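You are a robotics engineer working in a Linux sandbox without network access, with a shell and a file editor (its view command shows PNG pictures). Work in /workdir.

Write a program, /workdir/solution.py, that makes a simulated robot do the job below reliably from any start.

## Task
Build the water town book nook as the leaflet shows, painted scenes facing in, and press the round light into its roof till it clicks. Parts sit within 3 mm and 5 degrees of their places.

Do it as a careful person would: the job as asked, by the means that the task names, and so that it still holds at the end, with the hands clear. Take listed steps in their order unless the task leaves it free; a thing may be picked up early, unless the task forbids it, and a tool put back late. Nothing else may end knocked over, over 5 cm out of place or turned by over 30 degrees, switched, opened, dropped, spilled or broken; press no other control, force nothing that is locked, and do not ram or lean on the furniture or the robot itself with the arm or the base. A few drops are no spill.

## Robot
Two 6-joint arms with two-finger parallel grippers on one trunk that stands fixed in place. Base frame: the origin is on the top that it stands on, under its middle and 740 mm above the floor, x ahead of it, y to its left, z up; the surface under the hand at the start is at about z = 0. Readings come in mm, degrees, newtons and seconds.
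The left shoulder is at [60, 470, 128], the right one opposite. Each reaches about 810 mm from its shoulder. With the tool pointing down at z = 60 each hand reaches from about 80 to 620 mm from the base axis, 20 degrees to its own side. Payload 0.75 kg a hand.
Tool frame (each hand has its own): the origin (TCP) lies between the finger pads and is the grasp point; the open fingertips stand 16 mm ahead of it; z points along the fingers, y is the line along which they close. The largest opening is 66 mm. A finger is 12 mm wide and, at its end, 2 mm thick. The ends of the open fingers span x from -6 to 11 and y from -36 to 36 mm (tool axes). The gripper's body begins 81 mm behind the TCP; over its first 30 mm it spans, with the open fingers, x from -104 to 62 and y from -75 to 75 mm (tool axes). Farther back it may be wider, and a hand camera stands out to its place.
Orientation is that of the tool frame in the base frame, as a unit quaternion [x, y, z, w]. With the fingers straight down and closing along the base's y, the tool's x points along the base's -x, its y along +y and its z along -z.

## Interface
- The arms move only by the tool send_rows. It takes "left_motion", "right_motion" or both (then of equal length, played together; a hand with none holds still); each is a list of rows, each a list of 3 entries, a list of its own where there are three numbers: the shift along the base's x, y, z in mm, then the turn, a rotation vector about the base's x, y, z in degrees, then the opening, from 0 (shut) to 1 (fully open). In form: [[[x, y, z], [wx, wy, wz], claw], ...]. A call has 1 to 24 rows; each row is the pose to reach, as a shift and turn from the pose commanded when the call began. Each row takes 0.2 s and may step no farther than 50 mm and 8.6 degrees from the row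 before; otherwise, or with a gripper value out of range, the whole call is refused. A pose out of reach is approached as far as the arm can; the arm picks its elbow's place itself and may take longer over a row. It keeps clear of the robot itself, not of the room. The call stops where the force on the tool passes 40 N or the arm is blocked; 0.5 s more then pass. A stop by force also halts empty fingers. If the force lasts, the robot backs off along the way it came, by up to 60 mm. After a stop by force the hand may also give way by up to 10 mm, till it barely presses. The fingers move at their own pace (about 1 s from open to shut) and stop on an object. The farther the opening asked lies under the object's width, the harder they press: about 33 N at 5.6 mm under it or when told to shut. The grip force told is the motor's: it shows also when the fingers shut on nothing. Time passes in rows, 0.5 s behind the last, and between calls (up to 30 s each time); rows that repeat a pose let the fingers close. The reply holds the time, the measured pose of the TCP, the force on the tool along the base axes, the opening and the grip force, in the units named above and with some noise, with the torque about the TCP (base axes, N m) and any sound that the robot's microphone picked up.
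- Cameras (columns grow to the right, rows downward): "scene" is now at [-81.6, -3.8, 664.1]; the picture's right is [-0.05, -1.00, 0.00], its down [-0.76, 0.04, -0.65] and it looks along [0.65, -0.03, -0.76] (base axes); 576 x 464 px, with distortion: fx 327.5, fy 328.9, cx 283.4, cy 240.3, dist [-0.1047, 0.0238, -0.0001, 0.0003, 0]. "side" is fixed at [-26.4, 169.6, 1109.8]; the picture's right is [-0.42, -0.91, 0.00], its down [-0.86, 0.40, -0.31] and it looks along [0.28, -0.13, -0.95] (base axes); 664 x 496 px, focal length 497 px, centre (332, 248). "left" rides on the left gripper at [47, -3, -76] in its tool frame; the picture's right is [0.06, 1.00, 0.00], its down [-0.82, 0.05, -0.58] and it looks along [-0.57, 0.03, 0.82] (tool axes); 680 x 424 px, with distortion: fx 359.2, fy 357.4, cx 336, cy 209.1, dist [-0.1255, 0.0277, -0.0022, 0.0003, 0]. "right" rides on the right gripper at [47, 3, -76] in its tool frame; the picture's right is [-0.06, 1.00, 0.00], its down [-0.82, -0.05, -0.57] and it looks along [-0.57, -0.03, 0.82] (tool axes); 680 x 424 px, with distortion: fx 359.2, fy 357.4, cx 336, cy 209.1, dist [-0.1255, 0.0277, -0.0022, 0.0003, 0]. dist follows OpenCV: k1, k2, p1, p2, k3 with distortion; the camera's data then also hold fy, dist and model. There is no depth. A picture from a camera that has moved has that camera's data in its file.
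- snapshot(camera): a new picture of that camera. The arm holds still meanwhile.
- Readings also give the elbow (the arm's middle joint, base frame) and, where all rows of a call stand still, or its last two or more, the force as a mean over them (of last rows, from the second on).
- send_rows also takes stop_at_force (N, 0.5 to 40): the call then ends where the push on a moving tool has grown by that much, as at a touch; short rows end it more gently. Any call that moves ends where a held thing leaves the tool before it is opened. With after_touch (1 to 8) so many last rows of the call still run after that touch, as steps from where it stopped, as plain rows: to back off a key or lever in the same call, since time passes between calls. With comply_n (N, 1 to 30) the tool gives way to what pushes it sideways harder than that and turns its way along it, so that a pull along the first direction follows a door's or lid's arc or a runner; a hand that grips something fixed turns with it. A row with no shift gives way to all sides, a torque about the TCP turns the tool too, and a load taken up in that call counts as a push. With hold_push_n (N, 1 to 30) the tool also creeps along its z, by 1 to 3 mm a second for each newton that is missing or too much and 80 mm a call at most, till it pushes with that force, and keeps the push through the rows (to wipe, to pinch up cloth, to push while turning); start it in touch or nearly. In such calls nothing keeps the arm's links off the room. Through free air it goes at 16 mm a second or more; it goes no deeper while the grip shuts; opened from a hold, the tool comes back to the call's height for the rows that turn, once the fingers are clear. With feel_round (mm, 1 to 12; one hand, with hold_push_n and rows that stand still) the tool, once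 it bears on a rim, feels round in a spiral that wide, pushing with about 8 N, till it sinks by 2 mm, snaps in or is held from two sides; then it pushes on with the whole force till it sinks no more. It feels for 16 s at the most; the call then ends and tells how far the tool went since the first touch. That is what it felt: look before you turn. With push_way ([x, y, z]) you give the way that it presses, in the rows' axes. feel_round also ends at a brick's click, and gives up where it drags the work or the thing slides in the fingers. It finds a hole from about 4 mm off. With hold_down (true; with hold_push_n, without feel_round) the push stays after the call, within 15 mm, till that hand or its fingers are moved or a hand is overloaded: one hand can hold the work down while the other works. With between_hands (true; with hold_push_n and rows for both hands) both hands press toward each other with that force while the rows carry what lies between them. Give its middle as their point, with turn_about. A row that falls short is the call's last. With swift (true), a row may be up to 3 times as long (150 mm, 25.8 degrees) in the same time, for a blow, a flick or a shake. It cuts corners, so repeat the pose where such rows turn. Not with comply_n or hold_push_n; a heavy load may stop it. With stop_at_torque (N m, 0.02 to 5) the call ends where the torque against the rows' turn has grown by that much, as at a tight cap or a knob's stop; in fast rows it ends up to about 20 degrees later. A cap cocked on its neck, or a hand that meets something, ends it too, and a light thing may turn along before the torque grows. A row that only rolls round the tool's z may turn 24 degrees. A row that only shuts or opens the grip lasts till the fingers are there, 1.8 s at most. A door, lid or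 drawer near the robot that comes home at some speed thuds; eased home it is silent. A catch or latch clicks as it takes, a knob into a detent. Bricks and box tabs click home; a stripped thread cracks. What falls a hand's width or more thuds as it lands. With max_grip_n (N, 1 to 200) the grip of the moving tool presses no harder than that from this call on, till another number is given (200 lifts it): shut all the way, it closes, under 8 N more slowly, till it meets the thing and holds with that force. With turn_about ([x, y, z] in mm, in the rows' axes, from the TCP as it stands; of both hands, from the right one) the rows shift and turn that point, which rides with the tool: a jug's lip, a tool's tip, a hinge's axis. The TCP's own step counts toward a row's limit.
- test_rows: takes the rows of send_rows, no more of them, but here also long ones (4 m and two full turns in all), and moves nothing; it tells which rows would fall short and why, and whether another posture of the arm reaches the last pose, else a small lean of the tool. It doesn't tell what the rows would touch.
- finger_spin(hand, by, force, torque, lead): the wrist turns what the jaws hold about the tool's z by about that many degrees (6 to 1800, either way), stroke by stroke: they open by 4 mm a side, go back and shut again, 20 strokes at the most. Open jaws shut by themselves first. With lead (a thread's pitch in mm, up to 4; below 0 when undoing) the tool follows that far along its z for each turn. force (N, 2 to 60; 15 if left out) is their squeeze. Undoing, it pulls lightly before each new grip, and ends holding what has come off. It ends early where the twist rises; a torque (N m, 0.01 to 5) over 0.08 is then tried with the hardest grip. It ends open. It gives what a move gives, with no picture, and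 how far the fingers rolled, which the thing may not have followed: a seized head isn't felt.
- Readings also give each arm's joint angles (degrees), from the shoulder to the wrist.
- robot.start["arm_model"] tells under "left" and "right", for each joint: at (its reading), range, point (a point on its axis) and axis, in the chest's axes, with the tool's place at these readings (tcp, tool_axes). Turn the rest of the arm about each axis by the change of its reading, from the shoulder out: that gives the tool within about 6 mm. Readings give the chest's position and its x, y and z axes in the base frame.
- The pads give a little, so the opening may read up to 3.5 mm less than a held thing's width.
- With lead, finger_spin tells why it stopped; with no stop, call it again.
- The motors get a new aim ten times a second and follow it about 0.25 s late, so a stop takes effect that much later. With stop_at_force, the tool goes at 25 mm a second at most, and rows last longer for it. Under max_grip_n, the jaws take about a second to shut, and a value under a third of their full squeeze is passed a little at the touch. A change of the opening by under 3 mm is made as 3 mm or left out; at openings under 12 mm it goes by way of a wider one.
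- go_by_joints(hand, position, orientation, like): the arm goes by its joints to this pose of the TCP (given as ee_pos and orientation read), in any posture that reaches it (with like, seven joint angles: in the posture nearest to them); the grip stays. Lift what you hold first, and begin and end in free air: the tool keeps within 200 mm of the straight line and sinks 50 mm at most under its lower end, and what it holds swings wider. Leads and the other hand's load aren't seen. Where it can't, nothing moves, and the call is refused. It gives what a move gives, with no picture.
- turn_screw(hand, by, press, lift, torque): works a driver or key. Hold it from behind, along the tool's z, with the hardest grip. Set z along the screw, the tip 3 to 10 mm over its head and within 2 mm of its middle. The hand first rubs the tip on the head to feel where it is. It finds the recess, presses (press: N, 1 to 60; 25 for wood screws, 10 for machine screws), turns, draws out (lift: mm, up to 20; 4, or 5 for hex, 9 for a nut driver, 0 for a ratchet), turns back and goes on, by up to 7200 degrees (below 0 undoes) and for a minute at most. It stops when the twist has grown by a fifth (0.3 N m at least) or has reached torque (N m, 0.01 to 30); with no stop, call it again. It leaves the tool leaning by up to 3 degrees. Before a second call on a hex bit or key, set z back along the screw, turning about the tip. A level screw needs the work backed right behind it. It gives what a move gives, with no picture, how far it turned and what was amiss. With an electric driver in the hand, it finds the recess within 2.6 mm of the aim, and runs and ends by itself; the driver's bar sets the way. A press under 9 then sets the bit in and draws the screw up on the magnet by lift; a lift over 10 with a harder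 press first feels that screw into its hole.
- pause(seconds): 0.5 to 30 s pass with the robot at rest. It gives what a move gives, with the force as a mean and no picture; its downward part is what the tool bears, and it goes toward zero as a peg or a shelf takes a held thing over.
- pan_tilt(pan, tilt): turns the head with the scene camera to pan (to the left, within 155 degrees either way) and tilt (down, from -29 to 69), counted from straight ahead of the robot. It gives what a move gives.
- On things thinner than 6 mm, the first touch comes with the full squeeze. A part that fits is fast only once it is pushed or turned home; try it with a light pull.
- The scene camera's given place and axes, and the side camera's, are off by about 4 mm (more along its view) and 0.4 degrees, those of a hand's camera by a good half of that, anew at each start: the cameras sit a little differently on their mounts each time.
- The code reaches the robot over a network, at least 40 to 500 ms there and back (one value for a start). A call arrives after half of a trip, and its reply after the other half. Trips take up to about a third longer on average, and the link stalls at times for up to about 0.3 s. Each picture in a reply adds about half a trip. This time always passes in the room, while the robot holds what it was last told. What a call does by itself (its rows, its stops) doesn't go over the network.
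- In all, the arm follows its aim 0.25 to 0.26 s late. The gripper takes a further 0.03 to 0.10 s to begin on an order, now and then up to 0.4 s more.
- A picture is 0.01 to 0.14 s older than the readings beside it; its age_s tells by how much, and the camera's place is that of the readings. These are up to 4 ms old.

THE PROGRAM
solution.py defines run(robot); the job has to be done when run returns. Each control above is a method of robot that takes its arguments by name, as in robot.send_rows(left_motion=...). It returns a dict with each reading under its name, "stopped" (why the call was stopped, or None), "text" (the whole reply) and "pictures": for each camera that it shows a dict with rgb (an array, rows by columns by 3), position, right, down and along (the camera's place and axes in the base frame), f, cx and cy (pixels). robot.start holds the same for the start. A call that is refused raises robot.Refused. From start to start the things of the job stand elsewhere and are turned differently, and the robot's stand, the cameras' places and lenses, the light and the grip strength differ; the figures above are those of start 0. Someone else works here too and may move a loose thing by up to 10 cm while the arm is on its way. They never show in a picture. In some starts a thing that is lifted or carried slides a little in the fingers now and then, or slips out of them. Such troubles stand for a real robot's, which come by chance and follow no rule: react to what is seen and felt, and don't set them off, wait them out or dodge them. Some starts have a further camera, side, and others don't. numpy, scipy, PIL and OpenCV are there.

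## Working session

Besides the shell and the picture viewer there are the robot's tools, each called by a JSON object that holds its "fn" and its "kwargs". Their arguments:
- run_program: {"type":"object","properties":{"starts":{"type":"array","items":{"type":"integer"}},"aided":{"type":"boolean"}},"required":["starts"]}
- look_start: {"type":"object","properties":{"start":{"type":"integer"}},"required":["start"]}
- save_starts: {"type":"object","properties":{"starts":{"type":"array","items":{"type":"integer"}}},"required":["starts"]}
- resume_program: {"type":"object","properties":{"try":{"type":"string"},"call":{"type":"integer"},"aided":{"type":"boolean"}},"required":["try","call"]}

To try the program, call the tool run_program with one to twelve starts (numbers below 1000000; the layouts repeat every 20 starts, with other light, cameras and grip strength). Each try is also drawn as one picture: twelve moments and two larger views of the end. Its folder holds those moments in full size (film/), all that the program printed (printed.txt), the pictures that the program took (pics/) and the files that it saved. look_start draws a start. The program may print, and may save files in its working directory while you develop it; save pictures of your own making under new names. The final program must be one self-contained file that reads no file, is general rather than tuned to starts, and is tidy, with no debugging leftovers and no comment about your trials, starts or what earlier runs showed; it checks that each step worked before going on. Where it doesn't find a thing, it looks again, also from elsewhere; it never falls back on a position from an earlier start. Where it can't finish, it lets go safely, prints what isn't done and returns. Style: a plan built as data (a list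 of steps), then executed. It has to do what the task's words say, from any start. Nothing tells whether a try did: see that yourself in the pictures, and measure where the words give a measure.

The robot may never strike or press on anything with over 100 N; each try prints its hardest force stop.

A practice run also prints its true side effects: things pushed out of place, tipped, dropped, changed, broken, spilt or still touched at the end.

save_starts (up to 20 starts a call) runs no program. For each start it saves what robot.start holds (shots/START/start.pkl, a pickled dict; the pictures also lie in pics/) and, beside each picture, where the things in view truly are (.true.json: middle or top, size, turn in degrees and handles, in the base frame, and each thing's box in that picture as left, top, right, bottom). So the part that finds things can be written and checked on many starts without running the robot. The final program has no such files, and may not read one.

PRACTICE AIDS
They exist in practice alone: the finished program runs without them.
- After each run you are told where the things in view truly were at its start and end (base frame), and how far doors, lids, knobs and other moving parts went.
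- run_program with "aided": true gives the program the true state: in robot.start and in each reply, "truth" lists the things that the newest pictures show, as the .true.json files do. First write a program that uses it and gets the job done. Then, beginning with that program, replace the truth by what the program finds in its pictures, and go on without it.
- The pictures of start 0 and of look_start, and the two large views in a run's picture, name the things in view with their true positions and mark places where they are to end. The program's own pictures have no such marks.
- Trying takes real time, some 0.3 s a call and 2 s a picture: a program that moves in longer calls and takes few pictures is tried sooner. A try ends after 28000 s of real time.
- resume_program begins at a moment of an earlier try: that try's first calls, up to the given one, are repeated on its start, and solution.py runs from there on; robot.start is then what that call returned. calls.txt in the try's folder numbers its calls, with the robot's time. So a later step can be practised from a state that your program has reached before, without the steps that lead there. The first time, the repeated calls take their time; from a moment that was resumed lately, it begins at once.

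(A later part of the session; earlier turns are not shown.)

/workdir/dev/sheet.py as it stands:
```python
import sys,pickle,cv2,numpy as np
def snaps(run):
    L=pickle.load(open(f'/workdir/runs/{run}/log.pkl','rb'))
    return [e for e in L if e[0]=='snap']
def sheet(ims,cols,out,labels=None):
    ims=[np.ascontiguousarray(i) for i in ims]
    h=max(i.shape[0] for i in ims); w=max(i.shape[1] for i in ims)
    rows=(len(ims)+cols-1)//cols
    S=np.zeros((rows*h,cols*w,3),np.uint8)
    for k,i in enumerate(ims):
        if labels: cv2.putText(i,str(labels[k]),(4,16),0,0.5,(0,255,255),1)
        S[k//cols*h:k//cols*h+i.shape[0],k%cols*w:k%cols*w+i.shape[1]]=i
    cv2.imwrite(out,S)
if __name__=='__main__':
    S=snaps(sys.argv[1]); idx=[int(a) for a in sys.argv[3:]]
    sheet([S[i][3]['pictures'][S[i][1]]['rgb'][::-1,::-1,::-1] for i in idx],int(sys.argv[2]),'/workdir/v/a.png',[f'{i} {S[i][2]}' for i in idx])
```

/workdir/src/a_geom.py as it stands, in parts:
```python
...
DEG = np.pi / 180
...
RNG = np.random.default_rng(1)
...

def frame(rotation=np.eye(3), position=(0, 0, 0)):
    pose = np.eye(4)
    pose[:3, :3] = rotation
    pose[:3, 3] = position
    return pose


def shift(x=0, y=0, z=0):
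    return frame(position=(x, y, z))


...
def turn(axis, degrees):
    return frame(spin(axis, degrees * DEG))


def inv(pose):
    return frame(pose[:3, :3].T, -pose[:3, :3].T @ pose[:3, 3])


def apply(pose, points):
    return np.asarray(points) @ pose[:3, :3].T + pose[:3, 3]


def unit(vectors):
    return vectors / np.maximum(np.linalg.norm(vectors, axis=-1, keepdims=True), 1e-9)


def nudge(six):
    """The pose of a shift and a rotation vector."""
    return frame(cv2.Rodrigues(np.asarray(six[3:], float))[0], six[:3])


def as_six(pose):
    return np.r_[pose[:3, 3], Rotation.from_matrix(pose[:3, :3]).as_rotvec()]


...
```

View /workdir/v/a.png

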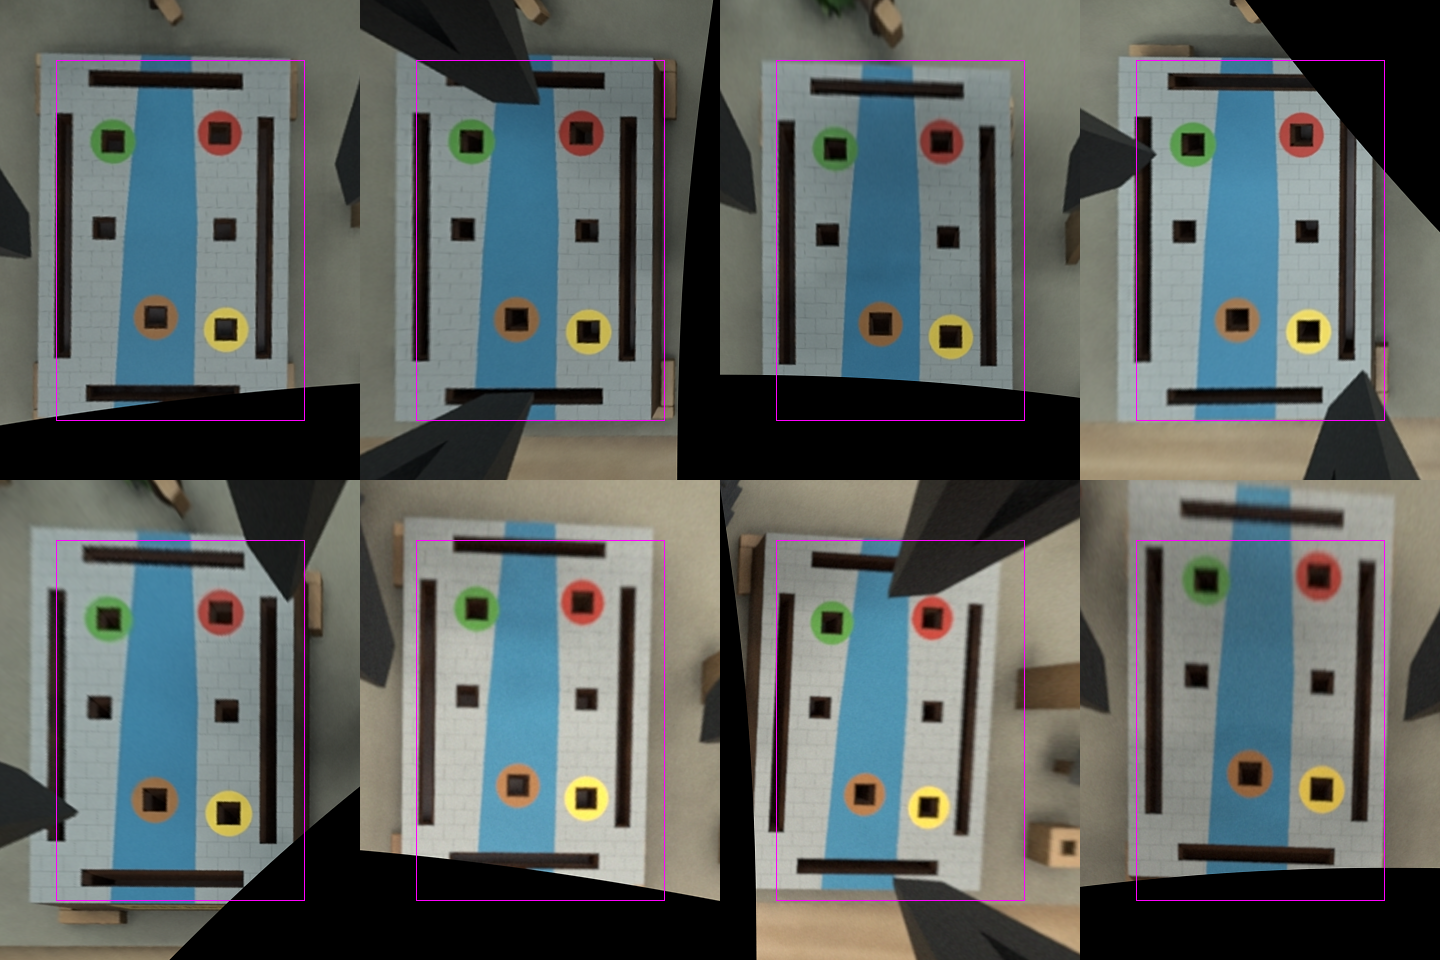

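```bash
cd /workdir; cat > src/c_shape.py <<'E'
# ------------------------------------------------------------------ shapes

def block(x, y, z):
    """Corners of a box. Each extent is a (from, to) pair, or a width about zero."""
    spans = [s if np.ndim(s) else (-s / 2, s / 2) for s in (x, y, z)]
    return np.array(list(itertools.product(*spans)), float)


def circle(radius, z, sides=32, at=(0, 0)):
    angles = np.arange(sides) * 2 * np.pi / sides
    return np.c_[at[0] + radius * np.cos(angles), at[1] + radius * np.sin(angles), np.full(sides, z)]


def turned(profile, sides=32, at=(0, 0)):
    """Corners of a round body, from (radius, height) pairs."""
    return np.vstack([circle(radius, z, sides, at) for radius, z in profile])


def tapered(profile, at=(0, 0)):
    """Corners of a square body, from (width, height) pairs."""
    return np.vstack([block(width, width, (z, z)) for width, z in profile]) + (*at, 0)


def slab(outline, thickness):
    """Corners of a sheet that lies across the x axis, from (y, z) pairs."""
    return np.array([(x, y, z) for x in (-thickness / 2, thickness / 2) for y, z in outline], float)


def mirrored(outline):
    return list(outline) + [(-y, z) for y, z in reversed(outline)]


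def rectangle(x, y, z):
    """Outline of a flat box, corner after corner."""
    corners = np.unique(block(x, y, z), axis=0)
    return corners[[0, 1, 3, 2]]


def hull_of(corners):
    """Face planes (normal, offset) and edges (two ends, two faces) of a convex body."""
    hull = ConvexHull(corners)
    _, first, face = np.unique(np.round(hull.equations * (300, 300, 300, 10)), axis=0,
                               return_index=True, return_inverse=True)
    edges = [(*np.delete(simplex, k), face[i], face[j])
             for i, simplex in enumerate(hull.simplices) for k, j in enumerate(hull.neighbors[i])
             if face[i] < face[j]]
    return hull.equations[first], np.array(edges)


class Shape:
    """Convex solids with painted marks, and points along all the edges that a camera may see.

    A solid is (corners, colour); a mark is (outline, facing, colour inside, colour around).
    """

    def __init__(self, solids, marks=(), spacing=2.0):
        self.solids = [corners for corners, _ in solids]
        self.corners = np.vstack(self.solids)
        self.middle = (self.corners.min(0) + self.corners.max(0)) / 2
        self.radius = np.linalg.norm(self.corners - self.middle, axis=1).max()
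        hulls = [hull_of(corners) for corners in self.solids]
        self.planes = np.vstack([planes for planes, _ in hulls])
        self.starts = np.cumsum([0] + [len(planes) for planes, _ in hulls[:-1]])
        colours = np.array([COLOUR_INDEX[colour] for _, colour in solids])
        lines = [(corners[a], corners[b], planes[f, :3], planes[g, :3], corners.mean(0), colour, -1)
                 for corners, colour, (planes, edges) in zip(self.solids, colours, hulls)
                 for a, b, f, g in edges]
        for outline, facing, inside, around in marks:
            lines += [(a, b, facing, facing, outline.mean(0), COLOUR_INDEX[inside], COLOUR_INDEX[around])
                      for a, b in zip(outline, np.roll(outline, 1, axis=0))]
        a, b, one, two, within, colour, around = (np.array(column) for column in zip(*lines))
        length = np.linalg.norm(b - a, axis=1)
        count = np.ceil(length / spacing).astype(int)
        line = np.repeat(np.arange(len(a)), count)
        share = np.concatenate([(np.arange(n) + 0.5) / n for n in count])
        points = a[line] + share[:, None] * (b - a)[line]
        alike = colours == colour[line, None]
        seam = np.zeros(len(line), bool)
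        for n, m in ((one[line], two[line]), (two[line], one[line])):
            seam |= (((self.depths(points + 0.2 * n - 0.3 * m) < 0) & alike).any(1)
                     & (self.depths(points + 0.2 * n + 0.3 * m) > 0).all(1))
        keep = ~(seam & (around[line] < 0)) & (self.depths(points) > -0.3).all(1)
        line, self.points = line[keep], points[keep]
        self.along, self.length = unit(b - a)[line], (length / count)[line]
        self.one, self.two, self.within = one[line], two[line], within[line]
        self.colour, self.around = colour[line], around[line]
        self.sharp = (self.one * self.two).sum(1) < 0.6

    def depths(self, points):
        """How far each point lies outside each solid (below zero: inside)."""
        heights = points @ self.planes[:, :3].T + self.planes[:, 3]
        return np.maximum.reduceat(heights, self.starts, axis=1)

    def hides(self, eye, points, swell=0.0):
        """Which points lie behind this shape, seen from the eye."""
        rays = points - eye
        towards = self.middle - eye
        nearest = np.clip(rays @ towards / (rays**2).sum(1), 0, 1)
        hidden = np.linalg.norm(nearest[:, None] * rays - towards, axis=1) < self.radius + swell + 1
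        slope = (rays[hidden] @ self.planes[:, :3].T).astype(np.float32)
        slope[np.abs(slope) < 1e-6] = 1e-6
        cross = (swell - self.planes[:, 3] - self.planes[:, :3] @ eye).astype(np.float32) / slope
        enter = np.maximum.reduceat(np.where(slope < 0, cross, 0), self.starts, axis=1)
        leave = np.minimum.reduceat(np.where(slope > 0, cross, 1), self.starts, axis=1)
        hidden[hidden] = (np.maximum(enter, 0) < np.minimum(leave, 1)).any(1)
        return hidden


E
cat > src/e_vision.py <<'E'
# ------------------------------------------------------------------ pictures

def look_up(image, pixels):
    """Values of an image at an array of (column, row) places."""
    places = np.ascontiguousarray(pixels, np.float32).reshape(len(pixels), -1, 2)
    values = cv2.remap(image, places, None, cv2.INTER_LINEAR, borderMode=cv2.BORDER_CONSTANT)
    return values.reshape(pixels.shape[:-1] + image.shape[2:])


def likeness(seen, paint):
    """From 0 to 1: may these colours be that paint, lit or shaded?"""
    light = (seen * paint).sum(-1) / (paint * paint).sum(-1) + 1e-3
    tint = np.linalg.norm(seen - light[..., None] * paint, axis=-1)
    tint /= np.linalg.norm(seen, axis=-1) + 0.15
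    glare = np.maximum(0, np.maximum(np.log(light / 1.15), np.log(0.5 / light)))
    return 1 / (1 + (tint / 0.07) ** 2 + (glare / 0.2) ** 2) ** 2


class Picture:
    """A picture with its lens distortion taken out, and the camera's pose as read."""

    def __init__(self, data, gain=(1, 1, 1)):
        height, width = data["rgb"].shape[:2]
        self.focal = float(data["f"])
        self.centre = np.array([data["cx"] + 36, data["cy"] + 20])
        self.size = np.array([width + 72, height + 40])
        lens = np.array([[self.focal, 0, data["cx"]], [0, data.get("fy", self.focal), data["cy"]], [0, 0, 1]])
        plain = np.array([[self.focal, 0, self.centre[0]], [0, self.focal, self.centre[1]], [0, 0, 1]])
        maps = cv2.initUndistortRectifyMap(lens, np.array(data.get("dist", np.zeros(5)), float), None,
                                           plain, tuple(self.size.tolist()), cv2.CV_32FC1)
        self.rgb = cv2.remap(np.ascontiguousarray(data["rgb"], np.uint8), *maps, cv2.INTER_CUBIC,
                             borderMode=cv2.BORDER_REPLICATE)
        self.valid = ((maps[0] > 3) & (maps[0] < width - 4) & (maps[1] > 3) & (maps[1] < height - 4))
        axes = np.array([data["right"], data["down"], data["along"]], float).T
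        self.read = frame(Rotation.from_matrix(axes).as_matrix(), data["position"])
        self.balance(gain)

    def balance(self, gain):
        self.colours = cv2.GaussianBlur(self.rgb * (np.array(gain, np.float32) / 255), (0, 0), 0.8)

    def pixels(self, points):
        """Where points, given in the camera's frame, appear."""
        return self.focal * points[..., :2] / np.maximum(points[..., 2:], 1) + self.centre

    def shows(self, pixels):
        column, row = np.moveaxis(np.clip(np.rint(pixels), 0, self.size - 1).astype(int), -1, 0)
        return self.valid[row, column]


class Edges:
    """The edge points of a shape that a camera sees, with their normals in the picture."""

    def __init__(self, picture, shape, pose, screens=(), most=500):
        """pose leads from the shape to the camera; screens are (shape, pose, swell) in the way."""
        eye = inv(pose)[:3, 3]
        rays = eye - shape.points
        one, two = (rays * shape.one).sum(1) > 0, (rays * shape.two).sum(1) > 0
        marked = shape.around >= 0
        steep = (unit(rays) * shape.one).sum(1) > 0.2
        index = np.flatnonzero(np.where(marked, steep, (one != two) | (one & shape.sharp)))
        points = apply(pose, shape.points[index])
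        index = index[(points[:, 2] > 20) & picture.shows(picture.pixels(points))]
        thinning = max(1, round(len(index) / most / 1.5))
        index = index[::thinning]
        index = index[~shape.hides(eye, shape.points[index], -0.2)]
        for screen, screen_pose, swell in screens:
            back = inv(screen_pose)
            index = index[~screen.hides(back[:3, 3], apply(back @ pose, shape.points[index]), swell)]
        self.points = apply(pose, shape.points[index])
        self.pixels = picture.pixels(self.points)
        run = picture.pixels(self.points + 0.1 * shape.along[index] @ pose[:3, :3].T) - self.pixels
        normals = unit(run[:, ::-1] * (1, -1))
        inward = picture.pixels(apply(pose, shape.within[index])) - self.pixels
        self.normals = normals * np.where((inward * normals).sum(1) > 0, -1, 1)[:, None]
        crease = (one & two & ~marked)[index]
        self.weight = (np.minimum(10 * np.linalg.norm(run, axis=1) * shape.length[index] * thinning, 12)
                       * np.where(crease, 0.35, 1))
        self.inside = shape.colour[index]
        self.outside = np.where(crease, self.inside, shape.around[index])
        self.crease = crease
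        x, y, z = self.points.T
        self.lever = picture.focal / z[:, None] * np.c_[
            self.normals, -(self.normals[:, 0] * x + self.normals[:, 1] * y) / z]

    def __len__(self):
        return len(self.points)

    def evidence(self, picture, reach):
        """Along each normal: the offsets of the steps in colour, and how well each suits this edge."""
        steps = np.arange(-reach - 3, reach + 4)
        places = self.pixels[:, None] + steps[:, None] * self.normals[:, None]
        side = 1.2 * self.normals[:, None, ::-1] * (1, -1)
        before, after = look_up(picture.colours, places - side), look_up(picture.colours, places + side)
        seen = (before + after + look_up(picture.colours, places)) / 3
        slope = np.linalg.norm(seen[:, 2:] - seen[:, :-2], axis=-1)
        low, here, high = slope[:, 1:-3], slope[:, 2:-2], slope[:, 3:-1]
        askew = np.linalg.norm(after - before, axis=-1)[:, 3:-3]
        inner, outer = (seen[:, :-6] + seen[:, 1:-5]) / 2, (seen[:, 6:] + seen[:, 5:-1]) / 2
        floor = 0.02 + 0.025 * np.linalg.norm(inner + outer, axis=-1)
        strength = here**2 / (here**2 + floor**2 + 3 * askew**2) * ((here >= low) & (here > high))
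        strength *= 0.03 + 0.97 * likeness(inner, PAINTS[self.inside, None])
        known = (self.outside >= 0)[:, None]
        strength *= np.where(known, 0.03 + 0.97 * likeness(outer, PAINTS[self.outside, None]), 1)
        strength *= picture.shows(places[:, 3:-3])
        offsets = steps[3:-3] + np.clip(0.5 * (high - low) / np.maximum(2 * here - low - high, 1e-6), -0.5, 0.5)
        best = np.argsort(-strength, axis=1)[:, :5]
        return np.take_along_axis(offsets, best, 1), np.take_along_axis(strength, best, 1)


# ------------------------------------------------------------------ fitting shapes to pictures

class Unknown:
    """A pose to be found, with a first guess and how far that may be off (own axes; mm, degrees)."""

    def __init__(self, pose, mm=None, degrees=None, spread=None):
        self.pose, self.guess = pose.copy(), pose.copy()
        if spread is None:
            spread = np.diag(np.r_[np.broadcast_to(mm, 3), np.broadcast_to(degrees, 3) * DEG] ** 2)
        self.doubt = self.spread = spread


def links_of(links):
    """The pose at the end of a row of poses, and the pose of each unknown among them."""
    pose, places = np.eye(4), []
    for link in links:
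        pose = pose @ (link.pose if isinstance(link, Unknown) else link)
        if isinstance(link, Unknown):
            places.append((link, pose))
    return pose, places


@dataclass
class Sight:
    """One shape in one picture. Camera, shape and screens each lie at the end of a row of poses."""
    picture: Picture
    camera: list
    shape: Shape
    links: list
    screens: list = field(default_factory=list)
    match: float = 0.0
    length: float = 0.0

    def edges(self, most=500):
        back = inv(links_of(self.camera)[0])
        screens = [(shape, back @ links_of(links)[0], swell) for shape, links, swell in self.screens]
        return Edges(self.picture, self.shape, back @ links_of(self.links)[0], screens, most)

    def slopes(self, edges, unknowns):
        """How each edge point moves along its normal as the unknowns change."""
        camera, camera_places = links_of(self.camera)
        points, lever = apply(camera, edges.points), edges.lever @ camera[:3, :3].T
        slopes = np.zeros((len(edges), len(unknowns), 6))
        for sign, places in ((-1, camera_places), (1, links_of(self.links)[1])):
            for unknown, pose in places:
                if unknown in unknowns:
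                    slopes[:, unknowns.index(unknown)] += sign * np.c_[
                        lever @ pose[:3, :3], np.cross(points - pose[:3, 3], lever) @ pose[:3, :3]]
        return slopes.reshape(len(edges), 6 * len(unknowns))


def fit(sights, unknowns, reaches=(10, 4, 3)):
    """Moves the unknowns till the shapes' edges lie on those of the pictures."""
    size = 6 * len(unknowns)
    firmness = np.zeros((size, size))
    for k, unknown in enumerate(unknowns):
        firmness[6 * k:6 * k + 6, 6 * k:6 * k + 6] = np.linalg.inv(unknown.doubt)
    for reach in reaches:
        found = [(sight, sight.edges()) for sight in sights]
        for sight in sights:
            sight.match = sight.length = 0.0
        found = [(sight, edges) for sight, edges in found if len(edges)]
        if not found:
            return
        slopes = np.vstack([sight.slopes(edges, unknowns) for sight, edges in found])
        weight = np.concatenate([edges.weight for _, edges in found]) / 8
        offsets, strength = map(np.vstack, zip(*(edges.evidence(sight.picture, reach) for sight, edges in found)))
        drift = np.concatenate([as_six(inv(unknown.guess) @ unknown.pose) for unknown in unknowns])

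        def settle(change, widths):
            for width in widths:
                miss = offsets - (slopes @ change)[:, None]
                chance = strength * np.exp(-0.5 * (miss / width) ** 2)
                total = chance.sum(1)
                trust = weight * total / (total + 0.12) / (0.25 + 0.5 * width**2)
                pull = (chance * miss).sum(1) / (total + 1e-9)
                normal = slopes.T @ (trust[:, None] * slopes) + firmness
                change = change + np.linalg.solve(normal, slopes.T @ (trust * pull) - firmness @ (drift + change))
            close = (strength * np.exp(-0.5 * (offsets - (slopes @ change)[:, None]) ** 2)).max(1)
            worth = 3 * weight @ close - 0.5 * (drift + change) @ firmness @ (drift + change)
            return worth, change, normal, close

        trials = [settle(np.zeros(size), np.geomspace(reach / 2.5, 0.9, 8))]
        if reach > 5:
            scatter = np.linalg.inv(firmness + slopes.T @ slopes / len(slopes) * 8 / reach**2)
            starts = RNG.multivariate_normal(np.zeros(size), scatter, 300, method="eigh")
            some = slice(None, None, max(1, len(slopes) // 250))
            miss = offsets[some] - (starts @ slopes[some].T)[..., None]
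            promise = (strength[some] / (1 + (miss / 2) ** 2)).max(-1) @ weight[some]
            trials += [settle(starts[k], np.geomspace(2.2, 0.9, 7)) for k in np.argsort(-promise)[:6]]
        _, change, normal, close = max(trials, key=lambda trial: trial[0])
        spread = np.linalg.inv(normal)
        for k, unknown in enumerate(unknowns):
            unknown.pose = unknown.pose @ nudge(change[6 * k:6 * k + 6])
            unknown.spread = spread[6 * k:6 * k + 6, 6 * k:6 * k + 6]
        for (sight, edges), part in zip(found, np.split(close, np.cumsum([len(e) for _, e in found])[:-1])):
            counted = edges.weight * ~edges.crease
            sight.length = counted.sum()
            sight.match = counted @ np.minimum(part / 0.5, 1) / max(sight.length, 1e-9)


def slide(sight, span, stride=2):
    """Searches the picture around a sight for its outline: (agreement, shift in pixels)."""
    edges = sight.edges(90)
    if len(edges) < 8:
        return 0.0, np.zeros(2)
    steps = np.arange(-span, span + 1, stride)
    shifts = np.stack(np.meshgrid(steps, steps), -1).reshape(-1, 2)
    keep = ~edges.crease
    places = edges.pixels[keep, None] + shifts
    across = (1 + 0.8 * stride) * edges.normals[keep, None]
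    inner, outer = look_up(sight.picture.colours, places - across), look_up(sight.picture.colours, places + across)
    step = ((inner - outer) ** 2).sum(-1)
    agree = (0.25 + 0.75 * step / (step + 0.01)) * likeness(inner, PAINTS[edges.inside[keep], None])
    known = edges.outside[keep] >= 0
    agree[known] *= likeness(outer[known], PAINTS[edges.outside[keep][known], None])
    score = edges.weight[keep] @ agree / edges.weight[keep].sum()
    return score.max(), shifts[score.argmax()].astype(float)


E
python3 - <<'E'
import sys; sys.path.insert(0,'/workdir/dev')
from sheet import *
A=snaps('004_start0');B=snaps('004_start3')
def g(e): return e[3]['pictures'][e[1]]['rgb']
def at(e,x,y,r=2): 
    # coordinates in a crop tile (1.6x, 260 px, turned)
    u=336+130-1-x/1.6; v=260-1-y/1.6
    im=g(e); return im[int(v)-r:int(v)+r+1,int(u)-r:int(u)+r+1].reshape(-1,3).mean(0).round()
for n,e,x,y in [('board',B[11],100,350),('table',B[5],200,380),('pave',B[11],380,60),('hull top',B[5],130,240),('hull side',B[7],150,240),('canopy',B[5],190,280),('canopy side',B[6],270,210),('peg dark',B[4],235,345),
 ('lampcap',B[11],180,195),('lamp yellow',B[9],265,160),('post',B[9],255,260),('pag roof',B[15],190,220),('pag red',B[13],215,310),('finial',B[15],222,182),('crown',B[16],135,140),('crown side',B[18],350,300),('trunk',B[16],180,260),('peg top',B[16],225,380),
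 ('white',B[20],110,220),('white side',B[22],200,340),('grey',B[20],170,220),('sky',B[23],160,150),('hill',B[23],210,260),('ply',B[28],205,150),('gatewall',B[26],130,60),('gate ring',B[26],108,170),('block',B[11],180,255),
 ('A board',A[15],100,350),('A table',A[10],100,380),('bridge',A[10],300,250),('bridge side',A[9],60,330),('beam top',A[15],200,180),('beam side',A[14],200,190),('lantern',A[14],110,260),('roof',A[20],60,350),('ring top',A[20],200,280),('ring side',A[21],190,375),('A pave',A[14],30,15),('A block',A[10],340,65)]:
    print(n,at(e,x,y))
E
```

```text
board [151. 144. 122.]
table [185. 159. 129.]
pave [179. 180. 172.]
hull top [135. 100.  79.]
hull side [70. 42. 22.]
canopy [69. 69. 70.]
canopy side [28. 25. 22.]
peg dark [58. 38. 22.]
lampcap [75. 76. 78.]
lamp yellow [158. 126.  45.]
post [38. 36. 32.]
pag roof [79. 82. 85.]
pag red [29. 20. 12.]
finial [192. 154.  61.]
crown [ 68. 108.  51.]
crown side [33. 51. 22.]
trunk [75. 58. 45.]
peg top [174. 139. 100.]
white [172. 175. 171.]
white side [88. 85. 75.]
grey [90. 94. 99.]
sky [33. 43. 65.]
hill [20. 28. 32.]
ply [104.  85.  73.]
gatewall [168. 165. 155.]
gate ring [61. 61. 63.]
block [166. 133. 103.]
A board [ 98. 101.  90.]
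A table [143. 133. 113.]
bridge [114. 127. 128.]
bridge side [68. 71. 66.]
beam top [49. 40. 35.]
beam side [41. 32. 23.]
lantern [114.  35.  33.]
roof [72. 81. 90.]
ring top [63. 69. 75.]
ring side [15. 18. 21.]
A pave [ 68. 129. 160.]
A block [136. 120.  93.]
```

```bash
cd /workdir; cat > dev/pal0.py <<'E'
PALETTE={'paving':(179,180,174),'canal':(80,150,185),'dark':(45,32,26),'green':(95,155,70),'red':(175,60,52),'orange':(160,112,72),'yellow':(225,200,90),
'hull':(135,95,70),'slate':(76,78,81),'ply':(104,82,68),'pine':(170,136,100),'gold':(200,160,60),'leaf':(75,120,55),'bark':(85,66,52),'white':(185,187,183),'grey':(95,99,104),
'night':(40,52,85),'stone':(150,156,152),'lacquer':(145,45,38),'beam':(75,55,45),'roof':(90,96,108),'ring':(70,72,76),'board':(151,144,122),'table':(185,159,129),'finger':(60,60,60),'black':(25,26,28),'any':(128,128,128),'window':(195,160,70)}
COLOUR_INDEX={n:i for i,n in enumerate(PALETTE)}
PAINTS=np.array(list(PALETTE.values()),np.float32)/255
E
cat > dev/mfit.py <<'E'
import sys,pickle; sys.path.insert(0,'/workdir/dev')
for f in ['src/a_geom.py','src/b_kin.py','dev/pal0.py','src/c_shape.py','src/e_vision.py']: exec(open('/workdir/'+f).read())
from sheet import snaps,sheet
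from scipy.spatial import cKDTree
np.set_printoptions(suppress=True,linewidth=200,precision=2)
_lk=likeness
def likeness(seen,paint):
    light = (seen * paint).sum(-1) / (paint * paint).sum(-1) + 1e-3
    tint = np.linalg.norm(seen - light[..., None] * paint, axis=-1)/(np.linalg.norm(seen, axis=-1) + 0.15)
    glare = np.maximum(0, np.maximum(np.log(light / 1.2), np.log(0.33 / light)))
    r=1 / (1 + (tint / 0.11) ** 2 + (glare / 0.2) ** 2) ** 2
    return np.where((np.abs(paint-128/255)<1e-4).all(-1),1,r)
A=snaps('004_start0');B=snaps('004_start3');C=snaps('004_start1')
GA,GB=(1.33,1.22,1.22),(1,1,1)
def pic(e,g): return Picture(e[3]['pictures'][e[1]],g)
def tpose(e,name,h,S=None):
    for x in (S or [e]):
        for t in x[3]['truth']:
            if t['name']==name: return shift(*t['centre'])@turn('z',t['yaw']+90)@shift(z=-h/2)
def aim(sight,u,span=50):
    sc,d=slide(sight,span); p=sight.picture
    u.pose=u.pose@turn('y',-np.arctan(d[0]/p.focal)/DEG)@turn('x',np.arctan(d[1]/p.focal)/DEG); u.guess=u.pose.copy(); return sc
def draw(sights,z=2,box=None,gamma=.7):
    p=sights[0].picture; im=(255*np.clip(p.rgb/255.,0,1)**gamma).astype(np.uint8)[:,:,::-1]
    E=[s.edges(3000) for s in sights]; px=np.vstack([e.pixels for e in E])
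    if box is None: box=400
    lo,hi=E[0].pixels.min(0)-10,E[0].pixels.max(0)+10; z=box/(hi-lo).max(); c=(lo+hi)/2
    M=np.array([[-z,0,box/2+z*c[0]],[0,-z,box/2+z*c[1]]])
    out=cv2.warpAffine(np.ascontiguousarray(im),M,(box,box),flags=cv2.INTER_CUBIC)
    for e in E:
        o,s=e.evidence(p,3); good=(s*np.exp(-.5*o**2)).max(1)
        for u,g in zip(e.pixels@M[:,:2].T+M[:,2],good): cv2.circle(out,(int(round(u[0])),int(round(u[1]))),1 if box>450 else 0,(0,255,0) if g>.25 else (255,0,255),-1)
    return out
def refine(build,P,free,views,iters=6,prior=1.5,reach=4):
    """views: list of (sight, [unknowns]); sight.shape is replaced"""
    P=dict(P); P0=dict(P)
    for it in range(iters):
        sh=build(P); alt=[]
        for k in free:
            Q=dict(P); Q[k]+=.25; s2=build(Q); t=cKDTree(np.c_[s2.points,3*np.abs(s2.along),2*(s2.one+s2.two)]); d,j=t.query(np.c_[sh.points,3*np.abs(sh.along),2*(sh.one+sh.two)])
            v=s2.points[j]-sh.points; v-=s2.along[j]*(v*s2.along[j]).sum(1)[:,None]; v[np.linalg.norm(v,axis=1)>.8]=0; alt.append(v/.25)
        alt=np.array(alt); tree=cKDTree(sh.points)
        H=np.eye(len(free))/prior**2; g=-np.array([P[k]-P0[k] for k in free])/prior**2
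        for s,us in views:
            s.shape=sh; fit([s],us,(reach,3)); e=s.edges(1500); J=s.slopes(e,us)
            T=inv(links_of(s.camera)[0])@links_of(s.links)[0]; idx=tree.query(apply(inv(T),e.points))[1]
            K=np.einsum('knj,nj->nk',alt[:,idx],e.lever@T[:3,:3])
            o,st=e.evidence(s.picture,reach+1); wd=2.5 if it<iters//2 else 1.2
            ch=st*np.exp(-.5*(o/wd)**2); tot=ch.sum(1); w=e.weight/8*tot/(tot+.12)/.5; r=(ch*o).sum(1)/(tot+1e-9)
            F=np.linalg.inv(J.T@(w[:,None]*J)+np.diag(np.concatenate([1/np.diag(u.doubt) for u in us]))); KJ=K.T@(w[:,None]*J)
            H+=K.T@(w[:,None]*K)-KJ@F@KJ.T; g+=K.T@(w*r)
        d=np.linalg.solve(H,g)
        for k,x in zip(free,d): P[k]+=np.clip(1.3*x,-1,1)
    sh=build(P)
    for s,us in views: s.shape=sh; fit([s],us,(4,3))
    sd=np.sqrt(np.diag(np.linalg.inv(H)))
    print(' '.join(f'{k}={P[k]:.2f}({e:.2f})' for k,e in zip(free,sd))); print('match',[round(s.match,2) for s,_ in views])
    return P
def views_of(shape,items,span=50,mm=6,deg=3):
    V=[]
    for e,g,T in items:
        p=pic(e,g); c=Unknown(p.read,1,1); s=Sight(p,[c],shape,[T]); sc=aim(s,c,span)
        u=Unknown(T@shift(*shape.middle),mm,deg); s=Sight(p,[c.pose],shape,[u,shift(*-shape.middle)]); fit([s],[u],(12,8,4,3)); V.append((s,[u]))
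    return V
def plinth(P):
    up=(0,0,1); M=[]
    for x in (P['far'],-P['near']): M.append((rectangle((x-P['sw']/2,x+P['sw']/2),2*P['el'],0),up,'dark','any'))
    for y in (P['side'],-P['side']): M.append((rectangle(2*P['sl'],(y-P['sw']/2,y+P['sw']/2),0),up,'dark','paving'))
    for n,c in(('g','green'),('r','red'),('o','orange'),('y','yellow'),('b1','paving'),('b2','paving')):
        at=(P[n+'x'],P[n+'y']); M.append((rectangle(P['hw'],P['hw'],0)+(*at,0),up,'dark',c))
        if c!='paving': M.append((circle(P['dr'],0,24,at),up,c,'any'))
    return Shape([(block(180,124,(-22,0)),'any')],M,3)
E
cat > dev/m1.py <<'E'
exec(open('/workdir/dev/mfit.py').read())
P=dict(far=77.5,near=78,sw=7.5,el=38,side=50,sl=60.5,gx=47,gy=26,rx=51,ry=-27,ox=-41,oy=4,yx=-47,yy=-31,b1x=3,b1y=30,b2x=3,b2y=-30,hw=11,dr=11)
T=shift(320,-35,31)
V=views_of(plinth(P),[(e,GA,T) for e in A[:9]]+[(e,GB,T) for e in B[:4]])
P=refine(plinth,P,list(P),V)
sheet([draw([V[i][0]],box=520) for i in (0,4,5,7,8,10)],3,'v/a.png')
E
time python3 dev/m1.py
```

```text
far=78.09(0.03) near=77.96(0.03) sw=8.16(0.02) el=38.25(0.04) side=49.99(0.02) sl=60.64(0.04) gx=47.05(0.05) gy=26.01(0.04) rx=52.04(0.05) ry=-27.00(0.04) ox=-40.05(0.04) oy=3.98(0.04) yx=-46.04(0.04) yy=-31.09(0.03) b1x=4.04(0.07) b1y=30.03(0.07) b2x=4.03(0.06) b2y=-30.02(0.05) hw=11.27(0.03) dr=11.12(0.01)
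match [np.float64(0.86), np.float64(0.8), np.float64(0.9), np.float64(0.74), np.float64(0.77), np.float64(0.7), np.float64(0.64), np.float64(0.72), np.float64(0.69), np.float64(0.76), np.float64(0.8), np.float64(0.86), np.float64(0.75)]
real	0m3.068s
user	0m4.008s
sys	0m0.277s
```

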